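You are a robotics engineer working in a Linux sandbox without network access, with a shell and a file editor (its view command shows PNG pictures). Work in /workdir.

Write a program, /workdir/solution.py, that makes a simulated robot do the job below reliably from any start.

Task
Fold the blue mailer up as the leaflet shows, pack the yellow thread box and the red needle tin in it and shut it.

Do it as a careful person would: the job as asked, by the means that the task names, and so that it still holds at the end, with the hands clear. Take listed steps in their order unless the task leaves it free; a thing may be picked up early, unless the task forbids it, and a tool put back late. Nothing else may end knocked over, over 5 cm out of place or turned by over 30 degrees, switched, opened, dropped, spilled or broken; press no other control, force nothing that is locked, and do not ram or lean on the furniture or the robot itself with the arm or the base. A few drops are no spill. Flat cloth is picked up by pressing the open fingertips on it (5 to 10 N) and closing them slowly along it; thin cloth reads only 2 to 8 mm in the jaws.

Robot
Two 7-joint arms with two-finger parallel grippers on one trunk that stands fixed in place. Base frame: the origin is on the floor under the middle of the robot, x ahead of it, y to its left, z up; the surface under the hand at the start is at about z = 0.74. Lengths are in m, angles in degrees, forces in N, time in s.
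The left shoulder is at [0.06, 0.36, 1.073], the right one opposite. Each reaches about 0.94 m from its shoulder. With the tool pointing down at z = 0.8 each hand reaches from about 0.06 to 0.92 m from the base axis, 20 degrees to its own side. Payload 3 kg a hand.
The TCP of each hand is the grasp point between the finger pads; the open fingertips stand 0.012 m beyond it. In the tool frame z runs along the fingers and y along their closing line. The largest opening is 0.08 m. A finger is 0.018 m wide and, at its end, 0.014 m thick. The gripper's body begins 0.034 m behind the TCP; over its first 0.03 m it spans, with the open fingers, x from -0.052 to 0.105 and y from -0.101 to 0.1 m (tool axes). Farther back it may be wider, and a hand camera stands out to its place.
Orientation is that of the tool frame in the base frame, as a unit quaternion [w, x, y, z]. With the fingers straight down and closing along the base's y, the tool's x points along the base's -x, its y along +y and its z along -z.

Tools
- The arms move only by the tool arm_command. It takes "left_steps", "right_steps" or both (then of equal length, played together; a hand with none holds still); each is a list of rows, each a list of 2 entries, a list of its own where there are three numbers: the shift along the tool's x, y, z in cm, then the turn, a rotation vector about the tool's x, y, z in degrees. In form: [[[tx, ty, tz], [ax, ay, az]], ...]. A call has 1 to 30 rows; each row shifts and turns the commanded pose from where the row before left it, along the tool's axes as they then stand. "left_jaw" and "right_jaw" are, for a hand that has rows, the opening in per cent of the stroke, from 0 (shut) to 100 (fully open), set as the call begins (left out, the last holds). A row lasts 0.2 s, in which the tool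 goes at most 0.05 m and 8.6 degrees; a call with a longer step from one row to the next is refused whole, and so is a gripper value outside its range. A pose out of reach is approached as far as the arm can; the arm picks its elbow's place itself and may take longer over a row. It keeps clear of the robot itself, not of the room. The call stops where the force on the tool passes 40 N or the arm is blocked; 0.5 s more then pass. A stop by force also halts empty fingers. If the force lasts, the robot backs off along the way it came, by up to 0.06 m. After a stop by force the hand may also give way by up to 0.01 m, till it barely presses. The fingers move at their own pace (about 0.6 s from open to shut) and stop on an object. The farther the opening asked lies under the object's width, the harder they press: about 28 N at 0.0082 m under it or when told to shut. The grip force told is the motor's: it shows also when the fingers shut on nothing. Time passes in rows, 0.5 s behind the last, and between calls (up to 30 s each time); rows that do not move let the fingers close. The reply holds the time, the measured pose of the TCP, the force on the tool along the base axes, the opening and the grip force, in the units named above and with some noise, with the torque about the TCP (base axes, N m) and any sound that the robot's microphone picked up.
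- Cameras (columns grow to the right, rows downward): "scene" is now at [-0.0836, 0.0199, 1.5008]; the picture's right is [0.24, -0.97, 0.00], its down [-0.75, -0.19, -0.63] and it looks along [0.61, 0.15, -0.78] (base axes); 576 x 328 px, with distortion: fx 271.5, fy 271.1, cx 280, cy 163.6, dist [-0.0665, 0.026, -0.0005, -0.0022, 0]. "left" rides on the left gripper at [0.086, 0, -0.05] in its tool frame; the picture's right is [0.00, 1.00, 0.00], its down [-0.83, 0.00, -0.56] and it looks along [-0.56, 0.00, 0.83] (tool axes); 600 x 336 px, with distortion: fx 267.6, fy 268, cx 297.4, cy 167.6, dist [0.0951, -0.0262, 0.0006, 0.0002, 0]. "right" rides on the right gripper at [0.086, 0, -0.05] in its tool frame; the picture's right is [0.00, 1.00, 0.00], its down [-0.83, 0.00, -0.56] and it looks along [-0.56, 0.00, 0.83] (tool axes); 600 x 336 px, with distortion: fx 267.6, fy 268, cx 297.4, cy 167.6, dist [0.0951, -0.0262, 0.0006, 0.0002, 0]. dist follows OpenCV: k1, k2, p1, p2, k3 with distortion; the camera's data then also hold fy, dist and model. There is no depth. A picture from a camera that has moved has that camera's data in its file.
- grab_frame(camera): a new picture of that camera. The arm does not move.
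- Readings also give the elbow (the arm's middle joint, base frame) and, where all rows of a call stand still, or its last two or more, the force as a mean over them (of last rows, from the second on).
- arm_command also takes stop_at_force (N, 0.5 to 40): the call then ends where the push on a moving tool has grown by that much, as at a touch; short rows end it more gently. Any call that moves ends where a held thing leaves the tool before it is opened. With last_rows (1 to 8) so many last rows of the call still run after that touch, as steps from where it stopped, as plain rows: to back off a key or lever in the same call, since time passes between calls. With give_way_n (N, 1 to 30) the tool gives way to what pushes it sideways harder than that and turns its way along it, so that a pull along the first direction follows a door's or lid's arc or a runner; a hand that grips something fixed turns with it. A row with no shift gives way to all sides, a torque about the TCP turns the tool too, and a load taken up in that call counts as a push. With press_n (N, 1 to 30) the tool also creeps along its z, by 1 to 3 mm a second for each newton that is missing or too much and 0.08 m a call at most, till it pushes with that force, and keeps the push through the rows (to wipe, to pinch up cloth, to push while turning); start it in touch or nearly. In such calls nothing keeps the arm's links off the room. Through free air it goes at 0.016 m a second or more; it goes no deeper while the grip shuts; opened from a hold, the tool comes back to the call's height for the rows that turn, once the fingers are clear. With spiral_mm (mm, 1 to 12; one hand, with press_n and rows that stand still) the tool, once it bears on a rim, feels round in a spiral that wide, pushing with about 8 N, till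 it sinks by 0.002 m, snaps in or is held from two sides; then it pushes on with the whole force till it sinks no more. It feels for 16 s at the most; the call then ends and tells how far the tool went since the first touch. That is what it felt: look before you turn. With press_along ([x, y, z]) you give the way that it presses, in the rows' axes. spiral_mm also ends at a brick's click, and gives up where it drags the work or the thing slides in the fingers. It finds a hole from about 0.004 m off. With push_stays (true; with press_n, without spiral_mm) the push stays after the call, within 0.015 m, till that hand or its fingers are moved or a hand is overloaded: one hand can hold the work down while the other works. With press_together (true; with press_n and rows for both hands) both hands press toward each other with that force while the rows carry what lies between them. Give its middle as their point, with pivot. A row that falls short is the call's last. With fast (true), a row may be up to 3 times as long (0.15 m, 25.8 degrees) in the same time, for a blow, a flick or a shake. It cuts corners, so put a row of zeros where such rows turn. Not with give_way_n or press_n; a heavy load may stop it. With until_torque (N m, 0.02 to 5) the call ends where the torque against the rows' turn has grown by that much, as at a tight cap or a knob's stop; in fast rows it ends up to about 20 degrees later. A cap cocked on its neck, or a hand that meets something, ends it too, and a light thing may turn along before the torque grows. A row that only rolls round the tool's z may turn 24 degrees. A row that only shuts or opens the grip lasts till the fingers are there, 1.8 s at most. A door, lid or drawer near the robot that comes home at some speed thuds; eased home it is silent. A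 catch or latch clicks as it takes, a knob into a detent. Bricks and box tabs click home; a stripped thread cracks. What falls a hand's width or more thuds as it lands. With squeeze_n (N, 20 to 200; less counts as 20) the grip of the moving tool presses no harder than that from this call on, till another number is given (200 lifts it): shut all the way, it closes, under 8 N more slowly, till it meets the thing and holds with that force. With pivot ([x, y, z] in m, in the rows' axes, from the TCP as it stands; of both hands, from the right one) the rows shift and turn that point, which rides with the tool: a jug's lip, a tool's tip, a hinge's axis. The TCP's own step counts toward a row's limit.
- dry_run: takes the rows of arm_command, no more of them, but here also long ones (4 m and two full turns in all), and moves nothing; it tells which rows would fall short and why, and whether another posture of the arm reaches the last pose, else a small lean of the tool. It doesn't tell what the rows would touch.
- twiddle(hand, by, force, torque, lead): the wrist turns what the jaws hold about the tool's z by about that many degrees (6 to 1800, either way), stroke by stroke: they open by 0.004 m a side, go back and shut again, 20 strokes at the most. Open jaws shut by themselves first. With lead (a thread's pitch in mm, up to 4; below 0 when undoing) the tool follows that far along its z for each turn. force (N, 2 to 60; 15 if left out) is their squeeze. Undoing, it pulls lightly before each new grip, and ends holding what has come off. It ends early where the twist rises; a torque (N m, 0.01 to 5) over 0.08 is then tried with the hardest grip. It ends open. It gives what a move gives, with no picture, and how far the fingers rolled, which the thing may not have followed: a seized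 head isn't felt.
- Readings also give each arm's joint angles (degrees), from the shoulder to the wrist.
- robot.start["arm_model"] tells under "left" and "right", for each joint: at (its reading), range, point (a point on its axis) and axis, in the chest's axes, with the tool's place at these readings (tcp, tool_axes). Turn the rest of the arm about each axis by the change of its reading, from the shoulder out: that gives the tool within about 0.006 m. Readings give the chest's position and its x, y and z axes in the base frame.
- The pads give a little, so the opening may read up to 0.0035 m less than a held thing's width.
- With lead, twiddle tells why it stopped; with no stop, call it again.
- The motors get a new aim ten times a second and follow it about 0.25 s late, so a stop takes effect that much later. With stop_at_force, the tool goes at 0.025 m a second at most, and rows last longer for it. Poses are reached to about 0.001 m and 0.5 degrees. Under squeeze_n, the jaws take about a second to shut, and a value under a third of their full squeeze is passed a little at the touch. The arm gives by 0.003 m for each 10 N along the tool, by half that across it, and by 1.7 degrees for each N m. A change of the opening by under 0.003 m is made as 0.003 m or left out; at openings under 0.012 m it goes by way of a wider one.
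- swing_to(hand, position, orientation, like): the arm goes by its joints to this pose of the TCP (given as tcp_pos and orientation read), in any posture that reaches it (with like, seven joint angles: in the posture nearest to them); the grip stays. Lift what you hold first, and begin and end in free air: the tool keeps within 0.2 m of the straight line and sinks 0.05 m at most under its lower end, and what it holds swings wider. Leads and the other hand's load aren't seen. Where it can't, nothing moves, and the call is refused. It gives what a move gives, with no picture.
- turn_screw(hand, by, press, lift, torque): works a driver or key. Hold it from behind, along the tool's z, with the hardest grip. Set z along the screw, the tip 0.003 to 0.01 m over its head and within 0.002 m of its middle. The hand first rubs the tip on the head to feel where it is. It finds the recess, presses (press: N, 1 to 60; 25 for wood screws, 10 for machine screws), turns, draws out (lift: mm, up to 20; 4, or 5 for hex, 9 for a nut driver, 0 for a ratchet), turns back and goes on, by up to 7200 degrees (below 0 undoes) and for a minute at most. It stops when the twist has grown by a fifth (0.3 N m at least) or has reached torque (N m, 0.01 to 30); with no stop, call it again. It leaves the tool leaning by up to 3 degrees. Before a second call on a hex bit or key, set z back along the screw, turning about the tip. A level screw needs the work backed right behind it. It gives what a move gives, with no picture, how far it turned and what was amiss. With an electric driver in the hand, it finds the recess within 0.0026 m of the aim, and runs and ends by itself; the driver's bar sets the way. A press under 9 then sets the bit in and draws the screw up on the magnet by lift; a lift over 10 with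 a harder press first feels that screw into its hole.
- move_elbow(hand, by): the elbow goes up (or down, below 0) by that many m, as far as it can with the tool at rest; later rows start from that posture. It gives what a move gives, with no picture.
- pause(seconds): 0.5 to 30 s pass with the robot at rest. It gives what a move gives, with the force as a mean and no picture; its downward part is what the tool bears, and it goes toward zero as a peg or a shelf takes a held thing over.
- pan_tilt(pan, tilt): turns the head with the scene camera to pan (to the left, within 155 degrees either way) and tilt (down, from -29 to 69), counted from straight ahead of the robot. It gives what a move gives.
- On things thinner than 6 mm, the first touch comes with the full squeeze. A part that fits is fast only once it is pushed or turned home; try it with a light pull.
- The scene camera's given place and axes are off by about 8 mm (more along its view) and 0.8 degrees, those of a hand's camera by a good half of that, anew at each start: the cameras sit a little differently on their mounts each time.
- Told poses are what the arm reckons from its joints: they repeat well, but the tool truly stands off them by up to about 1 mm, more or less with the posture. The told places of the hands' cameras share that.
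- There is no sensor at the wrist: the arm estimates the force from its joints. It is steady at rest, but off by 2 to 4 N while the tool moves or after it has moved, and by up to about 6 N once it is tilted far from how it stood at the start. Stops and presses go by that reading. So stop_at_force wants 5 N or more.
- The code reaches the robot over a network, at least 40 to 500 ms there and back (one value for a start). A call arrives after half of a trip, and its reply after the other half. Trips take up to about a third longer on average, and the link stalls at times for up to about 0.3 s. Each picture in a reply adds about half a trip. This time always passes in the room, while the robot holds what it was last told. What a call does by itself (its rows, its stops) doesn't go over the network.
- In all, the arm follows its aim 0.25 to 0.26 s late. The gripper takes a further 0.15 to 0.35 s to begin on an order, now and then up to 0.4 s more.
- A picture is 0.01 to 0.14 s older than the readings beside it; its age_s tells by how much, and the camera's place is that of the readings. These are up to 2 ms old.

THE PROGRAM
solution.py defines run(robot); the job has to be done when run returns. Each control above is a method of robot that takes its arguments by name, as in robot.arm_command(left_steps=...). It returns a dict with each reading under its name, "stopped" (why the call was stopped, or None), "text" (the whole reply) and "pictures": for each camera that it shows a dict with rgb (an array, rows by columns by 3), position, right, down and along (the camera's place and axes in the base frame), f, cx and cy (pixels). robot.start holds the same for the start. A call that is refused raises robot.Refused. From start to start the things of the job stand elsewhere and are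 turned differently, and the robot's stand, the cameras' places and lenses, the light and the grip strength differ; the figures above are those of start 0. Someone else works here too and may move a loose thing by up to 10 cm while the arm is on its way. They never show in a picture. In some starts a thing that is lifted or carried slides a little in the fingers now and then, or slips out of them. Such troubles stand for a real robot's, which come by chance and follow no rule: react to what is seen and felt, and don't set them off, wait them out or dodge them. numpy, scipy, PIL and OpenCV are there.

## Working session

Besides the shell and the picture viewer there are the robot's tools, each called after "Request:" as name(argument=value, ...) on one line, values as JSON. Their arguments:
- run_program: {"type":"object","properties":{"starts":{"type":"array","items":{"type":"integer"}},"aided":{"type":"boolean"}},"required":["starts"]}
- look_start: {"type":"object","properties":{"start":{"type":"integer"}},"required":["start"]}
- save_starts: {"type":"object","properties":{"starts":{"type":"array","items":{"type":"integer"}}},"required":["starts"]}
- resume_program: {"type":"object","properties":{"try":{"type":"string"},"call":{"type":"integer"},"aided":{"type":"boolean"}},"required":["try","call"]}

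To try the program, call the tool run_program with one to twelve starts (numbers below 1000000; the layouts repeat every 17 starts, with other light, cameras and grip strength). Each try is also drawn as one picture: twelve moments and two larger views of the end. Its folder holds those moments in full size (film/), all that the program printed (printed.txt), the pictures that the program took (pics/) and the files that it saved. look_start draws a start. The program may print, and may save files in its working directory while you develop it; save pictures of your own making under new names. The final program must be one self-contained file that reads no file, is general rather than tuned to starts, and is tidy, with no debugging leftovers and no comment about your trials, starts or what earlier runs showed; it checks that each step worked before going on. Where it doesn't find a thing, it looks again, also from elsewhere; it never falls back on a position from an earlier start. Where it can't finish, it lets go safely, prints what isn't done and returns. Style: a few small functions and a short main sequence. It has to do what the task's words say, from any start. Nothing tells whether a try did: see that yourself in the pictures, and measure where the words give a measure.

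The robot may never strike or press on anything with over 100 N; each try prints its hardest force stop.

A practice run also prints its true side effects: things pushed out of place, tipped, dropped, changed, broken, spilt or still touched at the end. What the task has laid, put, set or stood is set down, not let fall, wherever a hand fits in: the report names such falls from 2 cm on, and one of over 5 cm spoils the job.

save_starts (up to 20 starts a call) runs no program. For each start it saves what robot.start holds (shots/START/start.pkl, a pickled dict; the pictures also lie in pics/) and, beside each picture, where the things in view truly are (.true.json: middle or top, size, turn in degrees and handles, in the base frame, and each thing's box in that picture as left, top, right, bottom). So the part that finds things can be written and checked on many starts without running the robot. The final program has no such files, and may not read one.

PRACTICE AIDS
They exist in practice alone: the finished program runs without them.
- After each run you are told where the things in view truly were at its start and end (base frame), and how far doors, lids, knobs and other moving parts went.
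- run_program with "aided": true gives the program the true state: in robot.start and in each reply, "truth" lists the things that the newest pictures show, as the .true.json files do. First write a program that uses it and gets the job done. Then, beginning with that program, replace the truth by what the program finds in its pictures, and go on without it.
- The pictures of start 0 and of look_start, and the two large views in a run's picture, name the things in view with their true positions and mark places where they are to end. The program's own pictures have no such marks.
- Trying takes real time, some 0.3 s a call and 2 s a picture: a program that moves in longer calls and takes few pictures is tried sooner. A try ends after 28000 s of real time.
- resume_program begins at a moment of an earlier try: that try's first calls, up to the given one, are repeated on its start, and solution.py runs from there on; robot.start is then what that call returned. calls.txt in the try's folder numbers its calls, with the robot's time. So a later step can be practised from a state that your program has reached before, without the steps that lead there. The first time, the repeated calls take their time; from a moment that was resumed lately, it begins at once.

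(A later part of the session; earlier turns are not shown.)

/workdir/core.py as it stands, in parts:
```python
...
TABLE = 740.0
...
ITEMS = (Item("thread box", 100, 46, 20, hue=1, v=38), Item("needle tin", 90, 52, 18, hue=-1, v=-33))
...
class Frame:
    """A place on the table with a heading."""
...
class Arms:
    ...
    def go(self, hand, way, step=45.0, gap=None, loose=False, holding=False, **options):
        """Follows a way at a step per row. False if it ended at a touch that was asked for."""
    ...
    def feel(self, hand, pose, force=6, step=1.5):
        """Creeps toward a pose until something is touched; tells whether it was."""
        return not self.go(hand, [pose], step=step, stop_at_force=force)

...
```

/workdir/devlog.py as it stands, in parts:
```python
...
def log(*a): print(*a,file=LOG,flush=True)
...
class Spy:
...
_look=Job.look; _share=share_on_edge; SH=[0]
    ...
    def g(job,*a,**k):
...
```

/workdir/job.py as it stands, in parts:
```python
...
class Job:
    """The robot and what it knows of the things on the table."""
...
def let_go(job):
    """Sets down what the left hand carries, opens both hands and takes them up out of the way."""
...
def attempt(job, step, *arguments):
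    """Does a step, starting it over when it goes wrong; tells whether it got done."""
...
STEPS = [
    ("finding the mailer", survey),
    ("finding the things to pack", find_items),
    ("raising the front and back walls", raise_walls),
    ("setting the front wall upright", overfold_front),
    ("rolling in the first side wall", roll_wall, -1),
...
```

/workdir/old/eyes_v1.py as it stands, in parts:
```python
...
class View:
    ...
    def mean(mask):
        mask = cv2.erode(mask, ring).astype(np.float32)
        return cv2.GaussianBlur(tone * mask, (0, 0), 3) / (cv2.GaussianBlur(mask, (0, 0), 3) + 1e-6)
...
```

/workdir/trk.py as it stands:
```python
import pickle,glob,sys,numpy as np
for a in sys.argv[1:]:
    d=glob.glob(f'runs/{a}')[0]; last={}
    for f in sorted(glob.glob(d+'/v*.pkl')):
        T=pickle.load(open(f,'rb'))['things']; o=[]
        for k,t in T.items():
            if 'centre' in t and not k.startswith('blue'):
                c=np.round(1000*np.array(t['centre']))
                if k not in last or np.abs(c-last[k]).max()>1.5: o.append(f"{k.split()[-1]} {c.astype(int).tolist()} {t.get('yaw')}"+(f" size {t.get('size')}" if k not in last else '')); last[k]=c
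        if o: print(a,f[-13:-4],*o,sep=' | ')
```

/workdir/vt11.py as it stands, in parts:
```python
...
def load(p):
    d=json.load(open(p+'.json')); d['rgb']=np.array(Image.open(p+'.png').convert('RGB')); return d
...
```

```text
truly, parts that move: blue mailer back wall turns from 90 (shut) to 0 (open) degrees: -0 at the start, -0 to 137.7 on the way, 90.9 at the end; blue mailer lid turns from 90 (shut) to 0 (open) degrees: -0 at the start, -3.3 to 91.3 on the way, 91.3 at the end; blue mailer right back ear turns from 90 (shut) to 0 (open) degrees: 0 at the start, 0 to 150.7 on the way, 89.6 at the end; blue mailer right lid wing turns from 90 (shut) to 0 (open) degrees: 0 at the start, 0 to 158.3 on the way, 89.6 at the end; blue mailer left back ear turns from 90 (shut) to 0 (open) degrees: 0 at the start, -0.3 to 142.2 on the way, 89.6 at the end; blue mailer left lid wing turns from 90 (shut) to 0 (open) degrees: 0 at the start, -0.2 to 156.3 on the way, 89.1 at the end; blue mailer right outer wall turns from 90 (shut) to 0 (open) degrees: 0 at the start, -2 to 90.4 on the way, 89.6 at the end; blue mailer tuck flap turns from 90 (shut) to 0 (open) degrees: -0 at the start, -0.2 to 121.7 on the way, 88.3 at the end
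The mailer is folded, packed and shut.

start 112: the program ran to its end; ended at 737 s after 318 calls; force stops 0; side effects: none; picture: runs/077_start112/film.png
truly, at the start (base frame, m): blue mailer middle [0.637, -0.321, 0.741], turned 105.0 degrees; yellow thread box middle [0.572, 0.151, 0.754], turned 81.0 degrees; blue mailer inside top [0.633, -0.322, 0.743], turned 105.0 degrees; red needle tin middle [0.662, 0.142, 0.753], turned 88.0 degrees; mailer leaflet middle [0.375, 0.08, 0.873], turned 87.0 degrees; posting tray middle [0.617, 0.147, 0.746], turned 84.0 degrees; blue mailer left back ear middle [0.579, -0.463, 0.741], turned to 0.0 degrees (shut 90.0, open 0.0); blue mailer back wall middle [0.547, -0.345, 0.741], turned to -0.0 degrees (shut 90.0, open 0.0); blue mailer left lid wing middle [0.485, -0.475, 0.741], turned to 0.0 degrees (shut 90.0, open 0.0); blue mailer lid middle [0.458, -0.368, 0.741], turned to -0.0 degrees (shut 90.0, open 0.0); blue mailer left outer wall middle [0.67, -0.447, 0.741], turned to 0.0 degrees (shut 90.0, open 0.0); blue mailer left wall top middle [0.679, -0.481, 0.741], turned to 0.0 degrees (shut 90.0, open 0.0); blue mailer left inner wall middle [0.687, -0.514, 0.741], turned to 0.0 degrees (shut 90.0, open 0.0); blue mailer right back ear middle [0.517, -0.226, 0.741], turned to 0.0 degrees (shut 90.0, open 0.0); blue mailer tuck flap middle [0.373, -0.391, 0.741], turned to -0.0 degrees (shut 90.0, open 0.0); blue mailer left front ear middle [0.756, -0.416, 0.741], turned to -0.0 degrees (shut 90.0, open 0.0)
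truly, at the end (base frame, m): blue mailer right wall top middle [0.752, -0.174, 0.805], turned to 86.8 degrees (shut 90.0, open 0.0); blue mailer right lid wing middle [0.744, -0.174, 0.779], turned to 89.7 degrees (shut 90.0, open 0.0); blue mailer right inner wall middle [0.748, -0.174, 0.774], turned to 92.5 degrees (shut 90.0, open 0.0); blue mailer right outer wall middle [0.755, -0.175, 0.773], turned to 89.6 degrees (shut 90.0, open 0.0); blue mailer lid middle [0.657, -0.172, 0.802], turned to 91.1 degrees (shut 90.0, open 0.0); blue mailer front wall middle [0.656, -0.235, 0.773], turned to 89.3 degrees (shut 90.0, open 0.0); blue mailer tuck flap middle [0.656, -0.232, 0.772], turned to 88.5 degrees (shut 90.0, open 0.0); blue mailer back wall middle [0.658, -0.112, 0.773], turned to 91.1 degrees (shut 90.0, open 0.0); blue mailer left wall top middle [0.562, -0.171, 0.805], turned to 87.2 degrees (shut 90.0, open 0.0); blue mailer left inner wall middle [0.565, -0.171, 0.774], turned to 92.1 degrees (shut 90.0, open 0.0); blue mailer left outer wall middle [0.558, -0.171, 0.773], turned to 89.6 degrees (shut 90.0, open 0.0); posting tray middle [0.617, 0.147, 0.746], turned 84.0 degrees; mailer leaflet middle [0.375, 0.08, 0.873], turned 87.0 degrees
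truly, parts that move: blue mailer left back ear turns from 90 (shut) to 0 (open) degrees: 0 at the start, -0.2 to 153.1 on the way, 89.6 at the end; blue mailer back wall turns from 90 (shut) to 0 (open) degrees: -0 at the start, -0 to 137.6 on the way, 91.1 at the end; blue mailer left lid wing turns from 90 (shut) to 0 (open) degrees: 0 at the start, 0 to 157.3 on the way, 89.3 at the end; blue mailer lid turns from 90 (shut) to 0 (open) degrees: -0 at the start, -3.7 to 91.1 on the way, 91.1 at the end; blue mailer left outer wall turns from 90 (shut) to 0 (open) degrees: 0 at the start, -2.5 to 90.4 on the way, 89.6 at the end; blue mailer left wall top turns from 90 (shut) to 0 (open) degrees: 0 at the start, 0 to 97.4 on the way, 87.2 at the end; blue mailer left inner wall turns from 90 (shut) to 0 (open) degrees: 0 at the start, 0 to 112.9 on the way, 92.1 at the end; blue mailer right back ear turns from 90 (shut) to 0 (open) degrees: 0 at the start, 0 to 137.2 on the way, 89.6 at the end
The mailer is folded, packed and shut.

start 114: the program ran to its end; ended at 683 s after 331 calls; force stops 0; side effects: none; picture: runs/077_start114/film.png
truly, at the start (base frame, m): blue mailer middle [0.723, -0.212, 0.741], turned 73.0 degrees; yellow thread box middle [0.724, 0.288, 0.754], turned -68.0 degrees; blue mailer inside top [0.719, -0.211, 0.743], turned 73.0 degrees; red needle tin middle [0.643, 0.25, 0.753], turned -61.0 degrees; blue mailer left back ear middle [0.599, -0.301, 0.741], turned to 0.0 degrees (shut 90.0, open 0.0); blue mailer left lid wing middle [0.513, -0.262, 0.741], turned to 0.0 degrees (shut 90.0, open 0.0); blue mailer back wall middle [0.634, -0.184, 0.741], turned to -0.0 degrees (shut 90.0, open 0.0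); blue mailer lid middle [0.547, -0.157, 0.741], turned to -0.0 degrees (shut 90.0, open 0.0); blue mailer left outer wall middle [0.684, -0.336, 0.741], turned to 0.0 degrees (shut 90.0, open 0.0); blue mailer left wall top middle [0.673, -0.369, 0.741], turned to 0.0 degrees (shut 90.0, open 0.0); blue mailer left inner wall middle [0.663, -0.402, 0.741], turned to 0.0 degrees (shut 90.0, open 0.0); blue mailer tuck flap middle [0.463, -0.13, 0.741], turned to -0.0 degrees (shut 90.0, open 0.0); blue mailer left front ear middle [0.774, -0.356, 0.741], turned to -0.0 degrees (shut 90.0, open 0.0); mailer leaflet middle [0.444, 0.178, 0.873], turned 89.0 degrees; blue mailer right lid wing middle [0.579, -0.051, 0.741], turned to 0.0 degrees (shut 90.0, open 0.0); posting tray middle [0.684, 0.269, 0.746], turned -65.0 degrees
truly, at the end (base frame, m): blue mailer right wall top middle [0.794, -0.104, 0.805], turned to 90.0 degrees (shut 90.0, open 0.0); blue mailer right front ear middle [0.794, -0.139, 0.772], turned to 89.5 degrees (shut 90.0, open 0.0); blue mailer right lid wing middle [0.786, -0.104, 0.779], turned to 90.9 degrees (shut 90.0, open 0.0); blue mailer right outer wall middle [0.798, -0.104, 0.773], turned to 89.6 degrees (shut 90.0, open 0.0); blue mailer right inner wall middle [0.79, -0.104, 0.773], turned to 89.3 degrees (shut 90.0, open 0.0); blue mailer lid middle [0.699, -0.102, 0.802], turned to 91.4 degrees (shut 90.0, open 0.0); blue mailer front wall middle [0.698, -0.165, 0.773], turned to 89.4 degrees (shut 90.0, open 0.0); blue mailer tuck flap middle [0.698, -0.162, 0.772], turned to 88.1 degrees (shut 90.0, open 0.0); blue mailer back wall middle [0.7, -0.042, 0.773], turned to 90.8 degrees (shut 90.0, open 0.0); blue mailer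 left wall top middle [0.604, -0.102, 0.805], turned to 84.3 degrees (shut 90.0, open 0.0); blue mailer left inner wall middle [0.608, -0.102, 0.774], turned to 95.1 degrees (shut 90.0, open 0.0); blue mailer left outer wall middle [0.601, -0.102, 0.773], turned to 89.6 degrees (shut 90.0, open 0.0); posting tray middle [0.684, 0.269, 0.746], turned -65.0 degrees; mailer leaflet middle [0.444, 0.178, 0.873], turned 89.0 degrees
truly, parts that move: blue mailer left back ear turns from 90 (shut) to 0 (open) degrees: 0 at the start, -0.3 to 154.6 on the way, 89.6 at the end; blue mailer left lid wing turns from 90 (shut) to 0 (open) degrees: 0 at the start, 0 to 158.3 on the way, 89.9 at the end; blue mailer back wall turns from 90 (shut) to 0 (open) degrees: -0 at the start, -0 to 137.7 on the way, 90.8 at the end; blue mailer lid turns from 90 (shut) to 0 (open) degrees: -0 at the start, -3.2 to 91.5 on the way, 91.4 at the end; blue mailer left outer wall turns from 90 (shut) to 0 (open) degrees: 0 at the start, -2.6 to 90.4 on the way, 89.6 at the end; blue mailer left wall top turns from 90 (shut) to 0 (open) degrees: 0 at the start, 0 to 97.6 on the way, 84.3 at the end; blue mailer left inner wall turns from 90 (shut) to 0 (open) degrees: 0 at the start, 0 to 110.3 on the way, 95.1 at the end; blue mailer tuck flap turns from 90 (shut) to 0 (open) degrees: -0 at the start, -0 to 126 on the way, 88.1 at the end
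The mailer is folded, packed and shut.

start 117: the program ran to its end; ended at 640 s after 316 calls; force stops 0; side effects: none; picture: runs/077_start117/film.png
truly, at the start (base frame, m): blue mailer middle [0.602, -0.197, 0.741], turned 99.0 degrees; yellow thread box middle [0.534, 0.206, 0.754], turned 72.0 degrees; blue mailer inside top [0.598, -0.198, 0.743], turned 99.0 degrees; red needle tin middle [0.62, 0.182, 0.753], turned 79.0 degrees; blue mailer back wall middle [0.51, -0.212, 0.741], turned to -0.0 degrees (shut 90.0, open 0.0); blue mailer left back ear middle [0.531, -0.333, 0.741], turned to 0.0 degrees (shut 90.0, open 0.0); blue mailer lid middle [0.42, -0.227, 0.741], turned to -0.0 degrees (shut 90.0, open 0.0); blue mailer left lid wing middle [0.437, -0.336, 0.741], turned to 0.0 degrees (shut 90.0, open 0.0); blue mailer left outer wall middle [0.623, -0.325, 0.741], turned to 0.0 degrees (shut 90.0, open 0.0); blue mailer left wall top middle [0.629, -0.36, 0.741], turned to 0.0 degrees (shut 90.0, open 0.0); mailer leaflet middle [0.341, 0.179, 0.873], turned 90.0 degrees; blue mailer right back ear middle [0.491, -0.091, 0.741], turned to 0.0 degrees (shut 90.0, open 0.0); blue mailer left inner wall middle [0.634, -0.393, 0.741], turned to 0.0 degrees (shut 90.0, open 0.0); blue mailer right lid wing middle [0.401, -0.118, 0.741], turned to 0.0 degrees (shut 90.0, open 0.0); blue mailer tuck flap middle [0.333, -0.241, 0.741], turned to -0.0 degrees (shut 90.0, open 0.0); blue mailer front wall middle [0.693, -0.182, 0.741], turned to 0.0 degrees (shut 90.0, open 0.0)
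truly, at the end (base frame, m): blue mailer right wall top middle [0.716, -0.107, 0.805], turned to 87.9 degrees (shut 90.0, open 0.0); blue mailer right lid wing middle [0.708, -0.106, 0.779], turned to 90.6 degrees (shut 90.0, open 0.0); blue mailer right inner wall middle [0.712, -0.107, 0.774], turned to 91.4 degrees (shut 90.0, open 0.0); blue mailer right outer wall middle [0.719, -0.107, 0.773], turned to 89.6 degrees (shut 90.0, open 0.0); blue mailer lid middle [0.621, -0.104, 0.802], turned to 91.3 degrees (shut 90.0, open 0.0); blue mailer front wall middle [0.619, -0.167, 0.773], turned to 89.3 degrees (shut 90.0, open 0.0); blue mailer tuck flap middle [0.62, -0.164, 0.772], turned to 88.3 degrees (shut 90.0, open 0.0); blue mailer back wall middle [0.622, -0.044, 0.773], turned to 91.0 degrees (shut 90.0, open 0.0); blue mailer left wall top middle [0.526, -0.103, 0.805], turned to 89.0 degrees (shut 90.0, open 0.0); blue mailer left inner wall middle [0.529, -0.103, 0.774], turned to 90.4 degrees (shut 90.0, open 0.0); blue mailer left outer wall middle [0.522, -0.103, 0.773], turned to 89.6 degrees (shut 90.0, open 0.0); posting tray middle [0.577, 0.194, 0.746], turned 75.0 degrees; mailer leaflet middle [0.341, 0.179, 0.873], turned 90.0 degrees
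truly, parts that move: blue mailer back wall turns from 90 (shut) to 0 (open) degrees: -0 at the start, -0 to 137.3 on the way, 91 at the end; blue mailer left back ear turns from 90 (shut) to 0 (open) degrees: 0 at the start, -0.3 to 152.6 on the way, 89.6 at the end; blue mailer lid turns from 90 (shut) to 0 (open) degrees: -0 at the start, -3.1 to 91.3 on the way, 91.3 at the end; blue mailer left lid wing turns from 90 (shut) to 0 (open) degrees: 0 at the start, -0.1 to 157.7 on the way, 89.4 at the end; blue mailer left outer wall turns from 90 (shut) to 0 (open) degrees: 0 at the start, -2.1 to 90.4 on the way, 89.6 at the end; blue mailer left wall top turns from 90 (shut) to 0 (open) degrees: 0 at the start, 0 to 95.7 on the way, 89 at the end; blue mailer right back ear turns from 90 (shut) to 0 (open) degrees: 0 at the start, -0.7 to 145.9 on the way, 89.6 at the end; blue mailer left inner wall turns from 90 (shut) to 0 (open) degrees: 0 at the start, 0 to 110.6 on the way, 90.4 at the end
The mailer is folded, packed and shut.

start 118: the program ran to its end; ended at 811 s after 318 calls; force stops 0; side effects: none; picture: runs/077_start118/film.png
truly, at the start (base frame, m): blue mailer middle [0.606, -0.151, 0.741], turned 73.0 degrees; yellow thread box middle [0.571, 0.314, 0.754], turned -7.0 degrees; blue mailer inside top [0.602, -0.15, 0.743], turned 73.0 degrees; red needle tin middle [0.565, 0.225, 0.753], turned 0.0 degrees; mailer leaflet middle [0.321, 0.228, 0.873], turned 91.0 degrees; posting tray middle [0.568, 0.27, 0.746], turned -4.0 degrees; blue mailer back wall middle [0.517, -0.125, 0.741], turned to 0.0 degrees (shut 90.0, open 0.0); blue mailer left back ear middle [0.483, -0.242, 0.741], turned to 0.0 degrees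 (shut 90.0, open 0.0); blue mailer lid middle [0.429, -0.098, 0.741], turned to 0.0 degrees (shut 90.0, open 0.0); blue mailer left outer wall middle [0.569, -0.276, 0.741], turned to 0.0 degrees (shut 90.0, open 0.0); blue mailer left lid wing middle [0.397, -0.204, 0.741], turned to 0.0 degrees (shut 90.0, open 0.0); blue mailer left wall top middle [0.559, -0.309, 0.741], turned to 0.0 degrees (shut 90.0, open 0.0); blue mailer right back ear middle [0.553, -0.008, 0.741], turned to 0.0 degrees (shut 90.0, open 0.0); blue mailer right lid wing middle [0.46, 0.008, 0.741], turned to 0.0 degrees (shut 90.0, open 0.0); blue mailer front wall middle [0.695, -0.178, 0.741], turned to 0.0 degrees (shut 90.0, open 0.0); blue mailer left inner wall middle [0.549, -0.342, 0.741], turned to 0.0 degrees (shut 90.0, open 0.0)
truly, at the end (base frame, m): blue mailer right wall top middle [0.699, -0.109, 0.805], turned to 87.9 degrees (shut 90.0, open 0.0); blue mailer right lid wing middle [0.691, -0.108, 0.779], turned to 90.4 degrees (shut 90.0, open 0.0); blue mailer right inner wall middle [0.695, -0.109, 0.774], turned to 91.5 degrees (shut 90.0, open 0.0); blue mailer right outer wall middle [0.702, -0.109, 0.773], turned to 89.6 degrees (shut 90.0, open 0.0); blue mailer lid middle [0.604, -0.108, 0.802], turned to 91.4 degrees (shut 90.0, open 0.0); blue mailer front wall middle [0.604, -0.171, 0.773], turned to 89.4 degrees (shut 90.0, open 0.0); blue mailer tuck flap middle [0.604, -0.168, 0.772], turned to 88.2 degrees (shut 90.0, open 0.0); blue mailer back wall middle [0.604, -0.048, 0.773], turned to 90.8 degrees (shut 90.0, open 0.0); blue mailer left wall top middle [0.509, -0.109, 0.805], turned to 88.0 degrees (shut 90.0, open 0.0); blue mailer left inner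 wall middle [0.512, -0.109, 0.774], turned to 91.4 degrees (shut 90.0, open 0.0); blue mailer left outer wall middle [0.505, -0.109, 0.773], turned to 89.6 degrees (shut 90.0, open 0.0); posting tray middle [0.568, 0.27, 0.746], turned -4.0 degrees; mailer leaflet middle [0.321, 0.228, 0.873], turned 91.0 degrees
truly, parts that move: blue mailer back wall turns from 90 (shut) to 0 (open) degrees: 0 at the start, 0 to 137.8 on the way, 90.8 at the end; blue mailer left back ear turns from 90 (shut) to 0 (open) degrees: 0 at the start, -0.4 to 149.6 on the way, 89.5 at the end; blue mailer lid turns from 90 (shut) to 0 (open) degrees: 0 at the start, -2.7 to 91.4 on the way, 91.4 at the end; blue mailer left outer wall turns from 90 (shut) to 0 (open) degrees: 0 at the start, -2.8 to 90.4 on the way, 89.6 at the end; blue mailer left lid wing turns from 90 (shut) to 0 (open) degrees: 0 at the start, -0.2 to 159.5 on the way, 91.1 at the end; blue mailer left wall top turns from 90 (shut) to 0 (open) degrees: 0 at the start, 0 to 98.2 on the way, 88 at the end; blue mailer right back ear turns from 90 (shut) to 0 (open) degrees: 0 at the start, -1.2 to 147.7 on the way, 89.6 at the end; blue mailer right lid wing turns from 90 (shut) to 0 (open) degrees: 0 at the start, 0 to 158.4 on the way, 90.4 at the end
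The mailer is folded, packed and shut.
```

```bash
cd /workdir
grep -n -A22 "== pack thread" runs/077_start108/log.txt | head -48 | cut -c1-190
```

```text
199:== pack thread box
200-== pick_up thread box
201-== seek thread box
202-214  508s L 86.8,-341.3,220.2 f0,-0,1 g79.8  
203-215 ITEM thread box (546,314,0) true [ 2.6 -0.2 14. ] dyaw -0
204-216  512s L 86.2,-313.9,104.0 f0,-1,2 g79.8  
205-217 ITEM thread box (548,318,0) true [ 0.7 -4.3 14. ] dyaw -0
206-218  515s L 84.8,-317.5,48.3 f1,1,1 g63.7  
207-219  517s L 84.2,-317.4,19.7 f2,2,2 g63.7  STOP row 8 (left hand): changed by as much as was asked
208-TROUBLE something is in the left hand's way
209-TROUBLE something is in the left hand's way
210-== start_over
211-== let_go
212-220  520s L 84.2,-317.3,19.8 f0,3,0 g73.8  
213-221  522s L 80.8,-318.1,79.5 f1,-2,0 g73.8  
214-222  524s L 81.5,-317.4,260.0 f1,-2,1 g73.8  
215-223  526s R 45.1,215.6,259.2 f-2,2,-0 g59.5  
216-224  528s R 44.8,215.7,319.3 f-2,0,-1 g59.5  
217-225  529s R 44.7,215.6,319.2 f-2,0,-1 g59.5  
218-226  530s move_elbow L 81.4,-317.3,259.6 f1,-2,1 g73.8 j3 42  
219-227  535s L 38.3,-225.4,299.7 f2,-1,1 g73.8  
220-228  536s R 29.4,218.0,280.6 f1,1,0 g59.5  
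221-229  537s move_elbow R 29.6,217.9,280.5 f1,1,0 g59.5 j3 -37  
--
223:== pack thread box
224-== pick_up thread box
225-== seek thread box
226-233  544s L 82.7,-342.6,219.5 f1,-1,1 g79.8  
227-234 ITEM thread box (546,315,0) true [ 2.9 -0.5 14. ] dyaw -0
228-235  549s L 84.6,-314.7,102.9 f1,-0,2 g79.8  
229-236 ITEM thread box (547,318,0) true [ 1.8 -4.5 14. ] dyaw -0
230-237  552s L 83.6,-318.3,47.7 f1,-0,1 g63.7  
231-238  554s L 83.4,-318.4,29.4 f1,1,1 g63.7  STOP row 6 (left hand): changed by as much as was asked
232-TROUBLE something is in the left hand's way
233-TROUBLE something is in the left hand's way
234-== start_over
235-== let_go
236-239  556s L 83.6,-318.3,29.4 f1,4,0 g73.8  
237-240  558s L 79.4,-318.6,89.0 f-0,-1,0 g73.8  
238-241  560s L 79.1,-318.9,260.0 f1,-0,1 g73.8  
239-242  563s R 30.3,217.6,280.4 f-0,2,-0 g69.6  
240-243  565s R 30.3,216.9,340.7 f-1,2,-1 g69.6  
241-244  566s R 30.2,216.9,340.2 f-1,2,-2 g69.6  
242-245  567s move_elbow L 79.1,-318.9,259.9 f1,0,2 g73.8 j3 46  
243-246  572s L 37.4,-225.5,300.2 f1,-0,1 g73.8  
244-247  573s R 30.4,219.1,280.5 f-2,3,-0 g69.6  
245-248  574s move_elbow R 30.3,218.7,280.4 f-2,2,-1 g69.6 j3 -36  
--
```

```bash
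cd /workdir && grep -n -E "==|LOOK|TROUBLE|STOP.*limit" runs/077_start107/log.txt | head -48 | cut -c1-190
```

```text
1:== survey
7:== find_items
8:== seek thread box
11:== seek needle tin
14:== raise_walls
15:== bring_near
17: 19 LOOK (691,-121,-18) moved 1.4 share 0.88 cpu 0.6 | true [-0.7 -2.3  1. ] dyaw -0.2 
24: 28 LOOK (650,-142,-18) moved 4.5 share 0.95 cpu 0.6 | true [-0.9 -0.6  2. ] dyaw -0.3 
25:== take_front_wall
27: 32 LOOK (650,-142,-18) moved 0.3 share 0.85 cpu 0.6 | true [-1.  -0.3  2. ] dyaw -0.2 
31: 38 LOOK (650,-142,-18) moved 0.4 share 0.79 cpu 0.5 | true [-0.9 -0.9  2. ] dyaw -0.2 
47: 56 LOOK (743,-106,0) moved 2.9 share 0.75 cpu 0.5 | true [ 2.  -0.9  2. ] dyaw -0.3 F=89
60: 72 LOOK (579,-92,-1) moved 13.1 share 0.90 cpu 1.1 back=39 front=40 | true [-1.2 -1.   1. ] dyaw 0.4 F=42 B=39
61:TROUBLE the back wall does not stand
62:== start_over
63:== let_go
74: 85 LOOK (579,-92,-1) moved 0.3 share 0.89 cpu 3.4 back=40 front=38 | true [-1.1 -0.7  1. ] dyaw 0.3 F=42 B=39
75:== raise_walls
76:== bring_near
78: 89 LOOK (580,-91,-1) moved 1.4 share 0.75 cpu 0.6 | true [-1.6 -1.8  1. ] dyaw 0.1 F=42 B=39
85: 98 LOOK (650,-106,-1) moved None share 0.34 cpu 0.6 | true [-6.1 -0.7  9. ] dyaw 1.1 F=41 B=7
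86:TROUBLE the mailer can't be made out
87:TROUBLE the mailer can't be made out
88:== start_over
89:== let_go
100:111 LOOK (647,-107,0) moved 5.0 share 0.70 cpu 2.9 back=-0 front=37 | true [-2.8 -0.3  9. ] dyaw -0.1 F=41 B=7
101:== raise_walls
102:== bring_near
103:== take_front_wall
105:115 LOOK (646,-107,-0) moved 1.1 share 0.60 cpu 0.7 | true [-2.2  0.4  9. ] dyaw 0.0 F=41 B=7
109:121 LOOK (646,-107,0) moved 0.4 share 0.79 cpu 0.6 | true [-1.3 -1.   2. ] dyaw -0.1 F=41
121:135 LOOK (745,-109,0) moved 5.2 share 0.46 cpu 0.6 | true [0.3 3.4 2. ] dyaw -0.5 F=89 B=8
134:151 LOOK (576,-88,-2) moved 17.2 share 0.92 cpu 1.0 back=68 front=40 | true [-1.1 -0.   1. ] dyaw 0.2 F=42 B=69
135:== overfold_front
137:155 LOOK (576,-88,-2) moved 0.5 share 0.87 cpu 0.7 | true [-0.8  0.2  1. ] dyaw 0.1 F=42 B=69
141:161 LOOK (576,-88,-2) moved 0.3 share 0.86 cpu 0.6 | true [-0.8  0.   2. ] dyaw 0.2 F=42 B=69
148:171 LOOK (574,-88,-3) moved 3.0 share 0.81 cpu 1.0 front=83 back=67 | true [-0.7 -0.1  2. ] dyaw -0.1 F=86 B=69 fe-=-6 fe+=-6
149:== roll_wall -1
150:== hold_front -1
152:175 LOOK (573,-88,-3) moved 0.5 share 0.86 cpu 0.6 | true [-0.4 -0.2  2. ] dyaw -0.2 F=86 B=69 fe-=-6 fe+=-6
155:180 LOOK (574,-87,-3) moved 0.7 share 0.81 cpu 0.7 back=67 | true [-0.8 -0.7  2. ] dyaw -0.1 F=90 B=69 fe-=-6 fe+=-6
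158:== fold_ear -1 1
163:== fold_ear -1 -1
168:== raise_flap -1
176:200 LOOK (575,-85,-2) moved 2.7 share 0.91 cpu 0.7 outer-1=46 | true [-1.1 -1.7  2. ] dyaw -0.5 F=90 B=71 fe-=86 fe+=-6 O-=46
177:== curl_flap -1
183:== prop_lid
190:== pinch_wall -1
```

```bash
cd /workdir && sed -n 44,60p runs/077_start107/log.txt | cut -c1-170; echo; sed -n 118,134p runs/077_start107/log.txt | cut -c1-170; echo; grep -B2 "TROUBLE" runs/077_start108/log.txt | grep -v TROUBLE | cut -c1-170; grep -E "^(218|219|237|238) " runs/077_start108/joints.txt; python trk.py 077_start107 077_start108 | cut -c1-150
```

```text
 51   84s L -148.5,444.6,298.8 f-0,-0,-1 g80.0  
 52   87s R 154.0,32.6,31.2 f-1,-0,1 g2.8  
 53   90s L -206.1,49.9,100.1 f0,-0,-1 g60.0  
 56 LOOK (743,-106,0) moved 2.9 share 0.75 cpu 0.5 | true [ 2.  -0.9  2. ] dyaw -0.3 F=89
 57   93s L -206.4,49.5,12.5 f-0,1,0 g60.0  
 58   96s L -205.8,49.8,6.9 f-0,-0,0 g60.0  STOP row 11 (left hand): changed by as much as was asked
 59   98s L -205.7,49.7,6.5 f-7,3,20 g60.4  
 60  104s L -205.7,49.1,6.4 f-6,2,19 g60.4 R -95.1,-52.8,153.6 f0,5,2 g2.8  
 61  105s L -211.9,60.1,41.4 f-2,-1,-3 g60.0  
 62  108s L -95.6,432.7,299.8 f-0,1,-0 g60.0  
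 63  112s R -173.0,-55.3,107.5 f-0,1,3 g2.8  
 65  135s R 61.0,-54.6,33.7 f-1,-0,1 g2.8  
 66  137s R -91.3,-37.9,33.4 f-2,0,1 g2.8  
 67  140s R 61.9,-55.4,32.6 f-2,-0,1 g69.6  
 68  141s R 61.6,-55.2,101.0 f-1,-0,-0 g69.6  
 69  143s R 44.4,-164.9,239.7 f-1,-0,-0 g69.6  
 72 LOOK (579,-92,-1) moved 13.1 share 0.90 cpu 1.1 back=39 front=40 | true [-1.2 -1.   1. ] dyaw 0.4 F=42 B=39

130  239s L 1.4,432.1,299.9 f0,2,-0 g80.0  
131  240s R 159.6,-52.8,32.8 f-2,-0,1 g2.8  
132  245s L -205.3,51.3,99.9 f-1,0,-1 g60.0  
135 LOOK (745,-109,0) moved 5.2 share 0.46 cpu 0.6 | true [0.3 3.4 2. ] dyaw -0.5 F=89 B=8
136  248s L -205.0,51.3,11.4 f-1,0,-1 g60.0  
137  250s L -205.2,51.3,6.5 f-0,1,0 g60.0  STOP row 10 (left hand): changed by as much as was asked
138  253s L -205.2,51.3,6.1 f-7,5,20 g60.0  
139  258s L -204.0,50.3,6.1 f-2,1,19 g60.0 R -95.8,-51.4,152.5 f1,6,4 g2.8  
140  260s L -210.3,60.6,42.5 f-2,0,-0 g60.0  
141  264s L -95.9,435.4,301.4 f1,0,-0 g60.0  
142  268s R -172.4,-55.1,110.3 f-3,-2,11 g2.8  
144  290s R 61.2,-54.9,32.9 f0,-0,4 g2.8  
145  293s R -94.5,-33.8,32.3 f-1,-1,1 g2.8  
146  296s R 61.0,-54.7,31.8 f-0,-1,-0 g70.0  
147  297s R 60.7,-54.9,99.6 f0,0,-1 g70.0  
148  299s R 43.1,-164.2,239.6 f-0,-0,1 g70.0  
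151 LOOK (576,-88,-2) moved 17.2 share 0.92 cpu 1.0 back=68 front=40 | true [-1.1 -0.   1. ] dyaw 0.2 F=42 B=69

218  515s L 84.8,-317.5,48.3 f1,1,1 g63.7  
219  517s L 84.2,-317.4,19.7 f2,2,2 g63.7  STOP row 8 (left hand): changed by as much as was asked
--
237  552s L 83.6,-318.3,47.7 f1,-0,1 g63.7  
238  554s L 83.4,-318.4,29.4 f1,1,1 g63.7  STOP row 6 (left hand): changed by as much as was asked
--
256  588s L 83.3,-318.4,48.7 f1,-1,2 g63.7  
257  591s L 83.3,-318.2,15.2 f1,2,2 g63.7  STOP row 8 (left hand): changed by as much as was asked
--
275  626s L 83.1,-318.5,48.5 f1,0,1 g63.7  
276  629s L 83.3,-317.8,17.5 f1,2,1 g63.7  STOP row 8 (left hand): changed by as much as was asked
218 left -28.6 25.7 30.2 134.6 -26.7 29.6 -156.3
218 right 53.0 4.5 -38.1 123.3 3.4 53.7 -65.0
219 left -25.3 30.0 26.2 133.1 -31.1 26.9 -152.8
219 right 53.0 4.5 -38.1 123.3 3.4 53.7 -65.0
237 left -30.9 26.4 32.2 134.5 -28.6 29.8 -155.3
237 right 51.1 5.3 -37.1 119.1 3.8 56.9 -69.9
238 left -28.4 29.0 29.4 133.6 -31.7 28.3 -152.8
238 right 51.1 5.3 -37.1 119.1 3.8 56.9 -69.9
077_start107 | v013_item | box [657, 392, 754] -53.0 size [0.1, 0.046, 0.02] | tin [588, 334, 753] -46.0 size [0.09, 0.052, 0.018] | leaflet [373, 285
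077_start107 | v161_look | cover [410, 117, 592] 180.0 size [0.229, 0.059, 0.045]
077_start107 | v303_look | box [619, -38, 832] -1.0
077_start107 | v310_item | box [628, -38, 753] -2.0
077_start107 | v322_look | tin [627, 34, 831] 0.0
077_start107 | v329_item | tin [628, 35, 752] -1.0
077_start107 | v360_look | tray [415, -27, 576] 90.0 size [0.2, 0.3, 0.013]
077_start107 | v369_look | box [695, -112, 753] 86.0 | tin [629, -100, 752] 85.0
077_start107 | v411_look | box [694, -114, 753] 84.0 | tin [627, -101, 752] 84.0
077_start108 | v013_item | box [549, 314, 754] 0.0 size [0.1, 0.046, 0.02] | tin [554, 225, 753] 7.0 size [0.09, 0.052, 0.018] | leaflet [322, 185, 87
077_start108 | v082_look | cover [360, 17, 592] -180.0 size [0.229, 0.059, 0.045]
```

View /workdir/runs/077_start108/film.png

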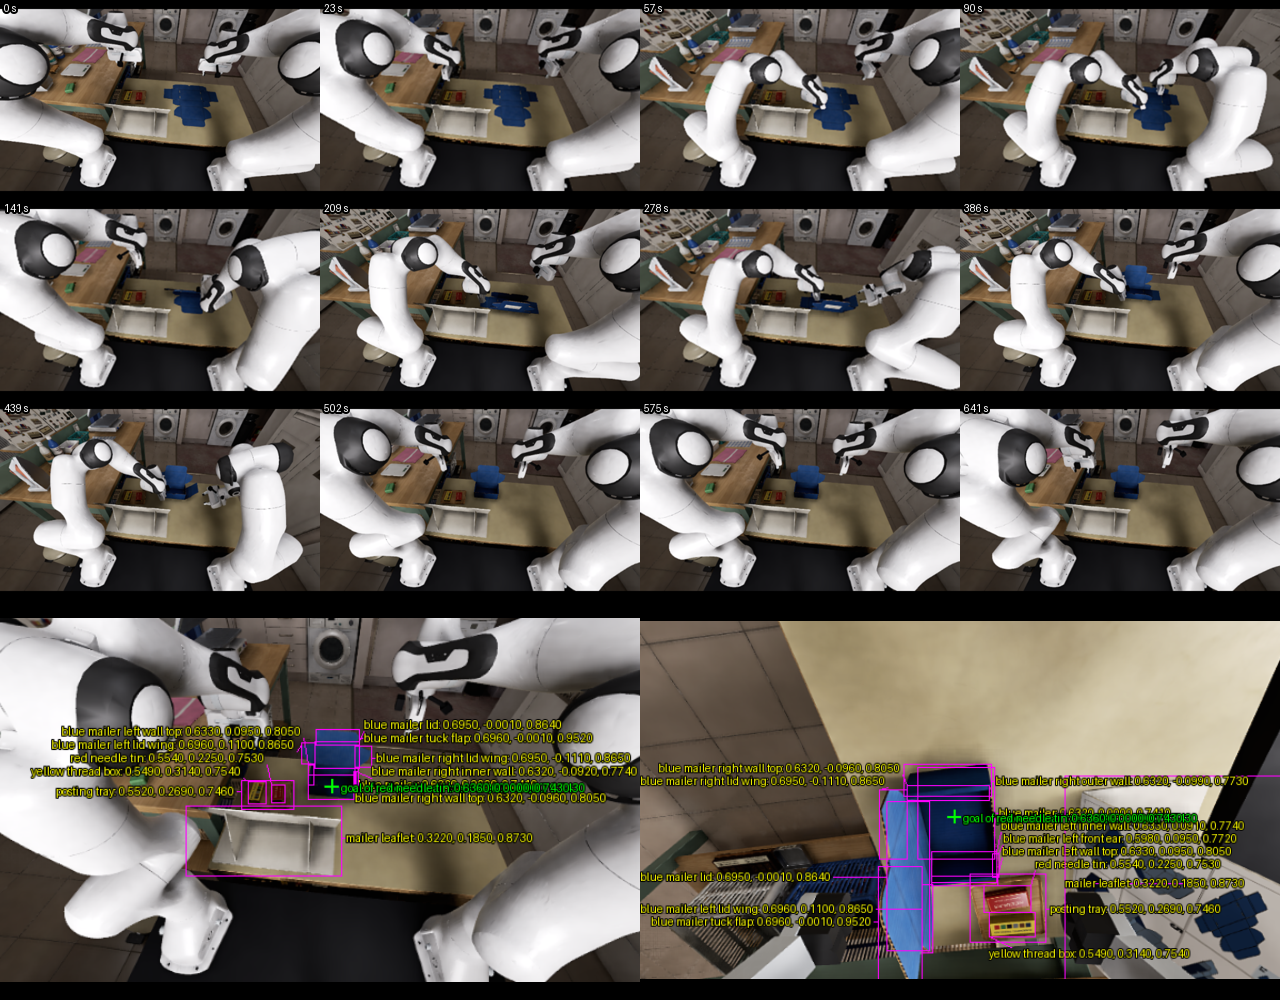

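```bash
cd /workdir && for d in runs/074_start* runs/077_start*; do python - "$d" <<'E'
import sys,re
L=open(sys.argv[1]+'/log.txt').read().split('\n')
for i,l in enumerate(L):
    m=re.search(r'L -20\d\.\d,\S+ f\S+ g\S+ R (-9\S+) f(\S+)',l)
    if m:
        lk=[x for x in L[:i] if 'LOOK' in x][-1]; nx=[x for x in L[i:] if 'LOOK' in x][0]
        gr=[x for x in L[:i] if re.search(r'R 6\d\.\d,-5\d\.\d,3\d\.\d.* g[23]\.',x)][-1]
        print(sys.argv[1][-8:],'grip',re.search(r'R (\S+ f\S+)',gr)[1],'| err',re.search(r'true (\[.*?\])',lk)[1],'| 105:',m[1],m[2],'| 141:',re.search(r'R (\S+ f\S+)',L[i+3])[1],re.search(r'B=\d+',nx.split('|')[1])[0])
E
done
```

```text
4_start1 grip 60.8,-54.0,32.7 f-2,1,1 | err [ 0.  -1.1  2. ] | 105: -96.7,-54.0,152.3 3,3,3 | 141: -172.6,-55.9,109.6 f-3,-1,11 B=69
_start11 grip 61.6,-52.9,31.9 f-0,-1,3 | err [-1.4  1.   2. ] | 105: -95.9,-56.0,152.1 3,-1,1 | 141: -173.3,-54.9,109.3 f-1,-1,12 B=69
_start12 grip 61.0,-53.7,32.6 f2,-1,4 | err [0.  0.7 2. ] | 105: -96.3,-54.3,152.1 4,0,2 | 141: -171.6,-55.7,110.1 f-1,-2,10 B=68
_start13 grip 62.4,-54.0,33.0 f-1,3,6 | err [0.  0.7 1. ] | 105: -95.9,-54.4,152.3 2,2,3 | 141: -173.1,-55.1,110.5 f1,-1,9 B=69
_start14 grip 60.6,-54.2,32.4 f0,0,2 | err [-1.3 -2.7  2. ] | 105: -96.4,-54.4,152.0 1,1,5 | 141: -173.1,-55.0,109.4 f-2,-1,12 B=69
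4_start2 grip 61.4,-53.1,31.9 f-0,-1,3 | err [-2.1  3.   2. ] | 105: -95.9,-55.1,151.9 2,1,2 | 141: -172.8,-55.1,109.1 f-2,-3,10 B=68
4_start8 grip 61.0,-53.9,32.1 f-1,2,2 | err [ 1.5 -0.5  1. ] | 105: -95.8,-53.4,152.7 3,3,1 | 141: -172.6,-55.3,109.4 f-0,-1,12 B=68
4_start9 grip 61.3,-53.1,32.3 f-1,0,2 | err [ 3.3 -2.   2. ] | 105: -95.7,-53.4,152.2 1,4,2 | 141: -173.0,-55.6,108.9 f-4,-2,9 B=68
start102 grip 60.7,-54.4,32.0 f-3,1,2 | err [ 3.1 -1.   1. ] | 105: -96.4,-52.9,152.3 1,1,1 | 141: -172.7,-55.0,109.2 f-3,-2,11 B=68
start105 grip 61.1,-54.1,32.4 f-2,-0,3 | err [0.7 2.9 2. ] | 105: -96.2,-53.6,152.9 1,2,1 | 141: -172.2,-55.1,109.9 f-3,-1,11 B=68
start106 grip 61.4,-54.3,32.8 f1,1,0 | err [ 0.1 -0.3  2. ] | 105: -97.1,-54.2,151.4 3,3,2 | 141: -172.9,-55.8,109.7 f-2,-0,13 B=69
start107 grip 60.7,-53.6,30.7 f-3,1,2 | err [ 2.  -0.9  2. ] | 105: -95.1,-52.8,153.6 0,5,2 | 141: -173.0,-55.3,107.5 f-0,1,3 B=39
start107 grip 60.8,-55.2,32.8 f-1,-1,2 | err [0.3 3.4 2. ] | 105: -95.8,-51.4,152.5 1,6,4 | 141: -172.4,-55.1,110.3 f-3,-2,11 B=69
start108 grip 60.8,-54.7,32.4 f3,0,1 | err [ 2.4 -1.6  2. ] | 105: -96.3,-53.9,152.2 3,1,2 | 141: -173.4,-55.4,109.5 f-0,-4,12 B=68
start109 grip 60.5,-52.9,32.0 f-2,1,4 | err [-0.3  0.7  2. ] | 105: -96.9,-53.3,151.7 3,4,2 | 141: -173.1,-55.2,109.2 f-2,-3,11 B=69
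start112 grip 60.4,-53.8,32.6 f-0,0,1 | err [2.2 0.4 2. ] | 105: -95.8,-53.6,152.4 4,2,1 | 141: -172.8,-55.0,110.2 f-1,-2,10 B=69
start114 grip 61.5,-53.7,32.8 f-1,1,4 | err [-2.2 -2.7  1. ] | 105: -95.4,-55.4,152.2 2,-3,4 | 141: -172.9,-54.7,109.9 f-3,-2,12 B=69
start117 grip 62.1,-54.4,31.6 f2,2,4 | err [-1.4  1.5  2. ] | 105: -96.3,-55.5,152.0 2,-2,2 | 141: -173.6,-54.1,109.5 f-1,1,11 B=68
start118 grip 61.5,-53.8,32.7 f1,-0,2 | err [-1.1 -0.1  1. ] | 105: -95.9,-55.5,152.1 2,-1,0 | 141: -173.5,-55.6,109.1 f-2,-2,9 B=69
```

```bash
cd /workdir && cat > res.py <<'E'
"""res.py RUN CALL STEP [extra.py]: builds solution.py that goes on from a call of a dev run at STEPS[STEP]."""
import sys,glob,pickle,re
d='runs/'+sys.argv[1]; call=int(sys.argv[2]); step=int(sys.argv[3])
f=[f for f in sorted(glob.glob(d+'/v*_look.pkl')) if int(f[-12:-9])<=call][-1]; P=pickle.load(open(f,'rb'))
log=open(d+'/log.txt').read()
box=re.search(r'^ *%d LOOK (\(.*?\))'%int(f[-12:-9]),log,re.M)[1]; lf=re.search(r'leaflet (\(.*?\))',log)[1]
it=re.findall(r'ITEM (?:thread box|needle tin) (\(.*?\))',log)[:2]
s=''.join(open(n).read() for n in ('core.py','eyes.py','job.py','devlog.py'))
s+=f'''
def resumed(robot):
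    spy=Spy(robot); SPY[0]=spy; job=Job(spy)
    for k,v in { {k:v.tolist() for k,v in P['mounts'].items()} }.items(): job.mounts[k][:]=v
    job.box=Frame{box}; job.leaflet=Frame{lf}; job.folds={ {k:float(v) for k,v in P['before'][1].items()} }
    job.items=dict(zip(ITEMS,(Frame{it[0]},Frame{it[1]}))); job.tray=Frame(*np.mean([p.origin[:2] for p in job.items.values()],axis=0))
    return job
def go_on(job,first={step},last=99):
    for name,step,*a in STEPS[first:last]:
        if not attempt(job,step,*a): let_go(job); print('Not done',name); return
    print('done')
def run(robot): go_on(resumed(robot))
'''
if len(sys.argv)>4: s+=open(sys.argv[4]).read()
open('solution.py','w').write(s)
E
cat > exp2.py <<'E'
def run(robot):
    job=resumed(robot); arms=job.arms; top=arms.aim['left']
    def z(h): return top[0]*(1,1,0)+(0,0,TABLE+h),top[1]
    log('plain steps')
    for h in (40,32,27,23,20,17,15,13): arms.go('left',[z(h)]*3,step=2)
    for step,force in ((5,10),(5,10),(2.5,10),(5,14)):
        arms.go('left',[z(104)]); arms.go('left',[z(49)]); log('feel',step,force); arms.feel('left',z(14),force=force,step=step)
    arms.go('left',[z(104)])
E
python res.py 077_start108 218 8 exp2.py; python -m py_compile solution.py
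```

```text
(no output)
```

Request:
resume_program(try="077_start108", call=218, aided=true)

```text
start 108: the program crashed; ended at 539 s after 13 calls; force stops 1, the hardest at 103 N; side effects: none; picture: runs/078_start108/film.png
truly, at the start (base frame, m): blue mailer middle [0.63, -0.211, 0.741], turned 91.0 degrees; yellow thread box middle [0.549, 0.314, 0.754], turned 0.0 degrees; blue mailer inside top [0.626, -0.211, 0.743], turned 91.0 degrees; red needle tin middle [0.554, 0.225, 0.753], turned 7.0 degrees; blue mailer left outer wall middle [0.632, -0.34, 0.741], turned to 0.0 degrees (shut 90.0, open 0.0); blue mailer left back ear middle [0.54, -0.334, 0.741], turned to 0.0 degrees (shut 90.0, open 0.0); blue mailer left wall top middle [0.633, -0.375, 0.741], turned to 0.0 degrees (shut 90.0, open 0.0); blue mailer back wall middle [0.537, -0.212, 0.741], turned to -0.0 degrees (shut 90.0, open 0.0); blue mailer left inner wall middle [0.633, -0.41, 0.741], turned to 0.0 degrees (shut 90.0, open 0.0); blue mailer left front ear middle [0.724, -0.331, 0.741], turned to -0.0 degrees (shut 90.0, open 0.0); blue mailer left lid wing middle [0.446, -0.324, 0.741], turned to 0.0 degrees (shut 90.0, open 0.0); blue mailer front wall middle [0.723, -0.209, 0.741], turned to 0.0 degrees (shut 90.0, open 0.0); blue mailer lid middle [0.446, -0.213, 0.741], turned to -0.0 degrees (shut 90.0, open 0.0); mailer leaflet middle [0.322, 0.185, 0.873], turned 90.0 degrees; blue mailer right back ear middle [0.537, -0.09, 0.741], turned to 0.0 degrees (shut 90.0, open 0.0); posting tray middle [0.552, 0.269, 0.746], turned 3.0 degrees
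truly, at the end (base frame, m): blue mailer middle [0.632, 0.0, 0.741], turned -90.0 degrees; yellow thread box middle [0.549, 0.314, 0.754], turned 0.0 degrees; blue mailer inside top [0.636, 0.0, 0.743], turned -90.0 degrees; red needle tin middle [0.554, 0.225, 0.753], turned 7.0 degrees; posting tray middle [0.552, 0.269, 0.746], turned 3.0 degrees; blue mailer right lid wing middle [0.695, -0.111, 0.865], turned to 0.2 degrees (shut 90.0, open 0.0); blue mailer left front ear middle [0.598, 0.095, 0.772], turned to 89.5 degrees (shut 90.0, open 0.0); blue mailer left wall top middle [0.633, 0.095, 0.805], turned to 89.2 degrees (shut 90.0, open 0.0); blue mailer right wall top middle [0.632, -0.096, 0.805], turned to 89.6 degrees (shut 90.0, open 0.0); blue mailer left inner wall middle [0.633, 0.091, 0.774], turned to 90.2 degrees (shut 90.0, open 0.0); blue mailer tuck flap middle [0.696, -0.001, 0.952], turned to 0.0 degrees (shut 90.0, open 0.0); mailer leaflet middle [0.322, 0.185, 0.873], turned 90.0 degrees; blue mailer left back ear middle [0.667, 0.095, 0.772], turned to 89.5 degrees (shut 90.0, open 0.0); blue mailer left lid wing middle [0.696, 0.11, 0.865], turned to -0.0 degrees (shut 90.0, open 0.0); blue mailer right front ear middle [0.598, -0.095, 0.772], turned to 89.5 degrees (shut 90.0, open 0.0); blue mailer right outer wall middle [0.632, -0.099, 0.773], turned to 89.6 degrees (shut 90.0, open 0.0)
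truly, parts that move: blue mailer left outer wall turns from 90 (shut) to 0 (open) degrees: 0 at the start, -2.6 to 90.4 on the way, 89.6 at the end; blue mailer left back ear turns from 90 (shut) to 0 (open) degrees: 0 at the start, -0.3 to 155.2 on the way, 89.5 at the end; blue mailer left wall top turns from 90 (shut) to 0 (open) degrees: 0 at the start, 0 to 96.9 on the way, 89.2 at the end; blue mailer back wall turns from 90 (shut) to 0 (open) degrees: -0 at the start, -0 to 137.7 on the way, 89.4 at the end; blue mailer left inner wall turns from 90 (shut) to 0 (open) degrees: 0 at the start, 0 to 110.4 on the way, 90.2 at the end; blue mailer left front ear turns from 90 (shut) to 0 (open) degrees: -0 at the start, -21.7 to 144.7 on the way, 89.5 at the end; blue mailer left lid wing turns from 90 (shut) to 0 (open) degrees: 0 at the start, 0 to 0.1 on the way, -0 at the end; blue mailer front wall turns from 90 (shut) to 0 (open) degrees: 0 at the start, -18.9 to 145.7 on the way, 89.4 at the end
Traceback (most recent call last):
  File "solution.py", line 1238, in run
    arms.go('left',[z(104)]); arms.go('left',[z(49)]); log('feel',step,force); arms.feel('left',z(14),force=force,step=step)
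                              ~~~~~~~^^^^^^^^^^^^^^^^
  File "solution.py", line 224, in go
    expect(not stopped and not short, stopped or f"the {hand} hand fell short")
    ~~~~~~^^^^^^^^^^^^^^^^^^^^^^^^^^^^^^^^^^^^^^^^^^^^^^^^^^^^^^^^^^^^^^^^^^^^^
  File "solution.py", line 34, in expect
    raise Trouble(complaint)
<run_path>.Trouble: stopped in row 2 (left hand): the force on the tool passed its limit at 103 N (the readings are from after the stop); the commanded pose is now the measured one
```

```bash
cd /workdir && cat runs/078_start108/log.txt | cut -c1-150
```

```text
plain steps
  1  517s L 83.0,-318.6,41.1 f1,-0,1 g63.7  
  2  519s L 82.8,-318.1,32.7 f0,1,2 g63.7  
  3  521s L 82.5,-317.9,27.8 f0,1,2 g63.7  
  4  523s L 82.6,-318.3,24.5 f1,2,2 g63.7  
  5  525s L 82.5,-318.0,21.3 f-0,1,2 g63.7  
  6  526s L 83.0,-317.7,17.8 f1,4,2 g63.7  
  7  528s L 83.0,-317.7,15.5 f0,2,1 g63.7  
  8  530s L 83.3,-318.1,14.0 f1,3,3 g63.7  
  9  532s L 82.8,-319.2,104.6 f2,-1,-0 g63.7  
 10  533s L 83.4,-318.1,49.3 f1,-0,1 g63.7  
feel 5 10
 11  536s L 82.8,-317.9,16.5 f1,1,2 g63.7  STOP row 8 (left hand): changed by as much as was asked
 12  537s L 83.2,-320.5,103.3 f2,-0,1 g63.7  
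 13  539s L 82.3,-319.7,67.7 f1,-0,1 g63.7  STOP row 2 (left hand): passed its limit at 103 N 
```

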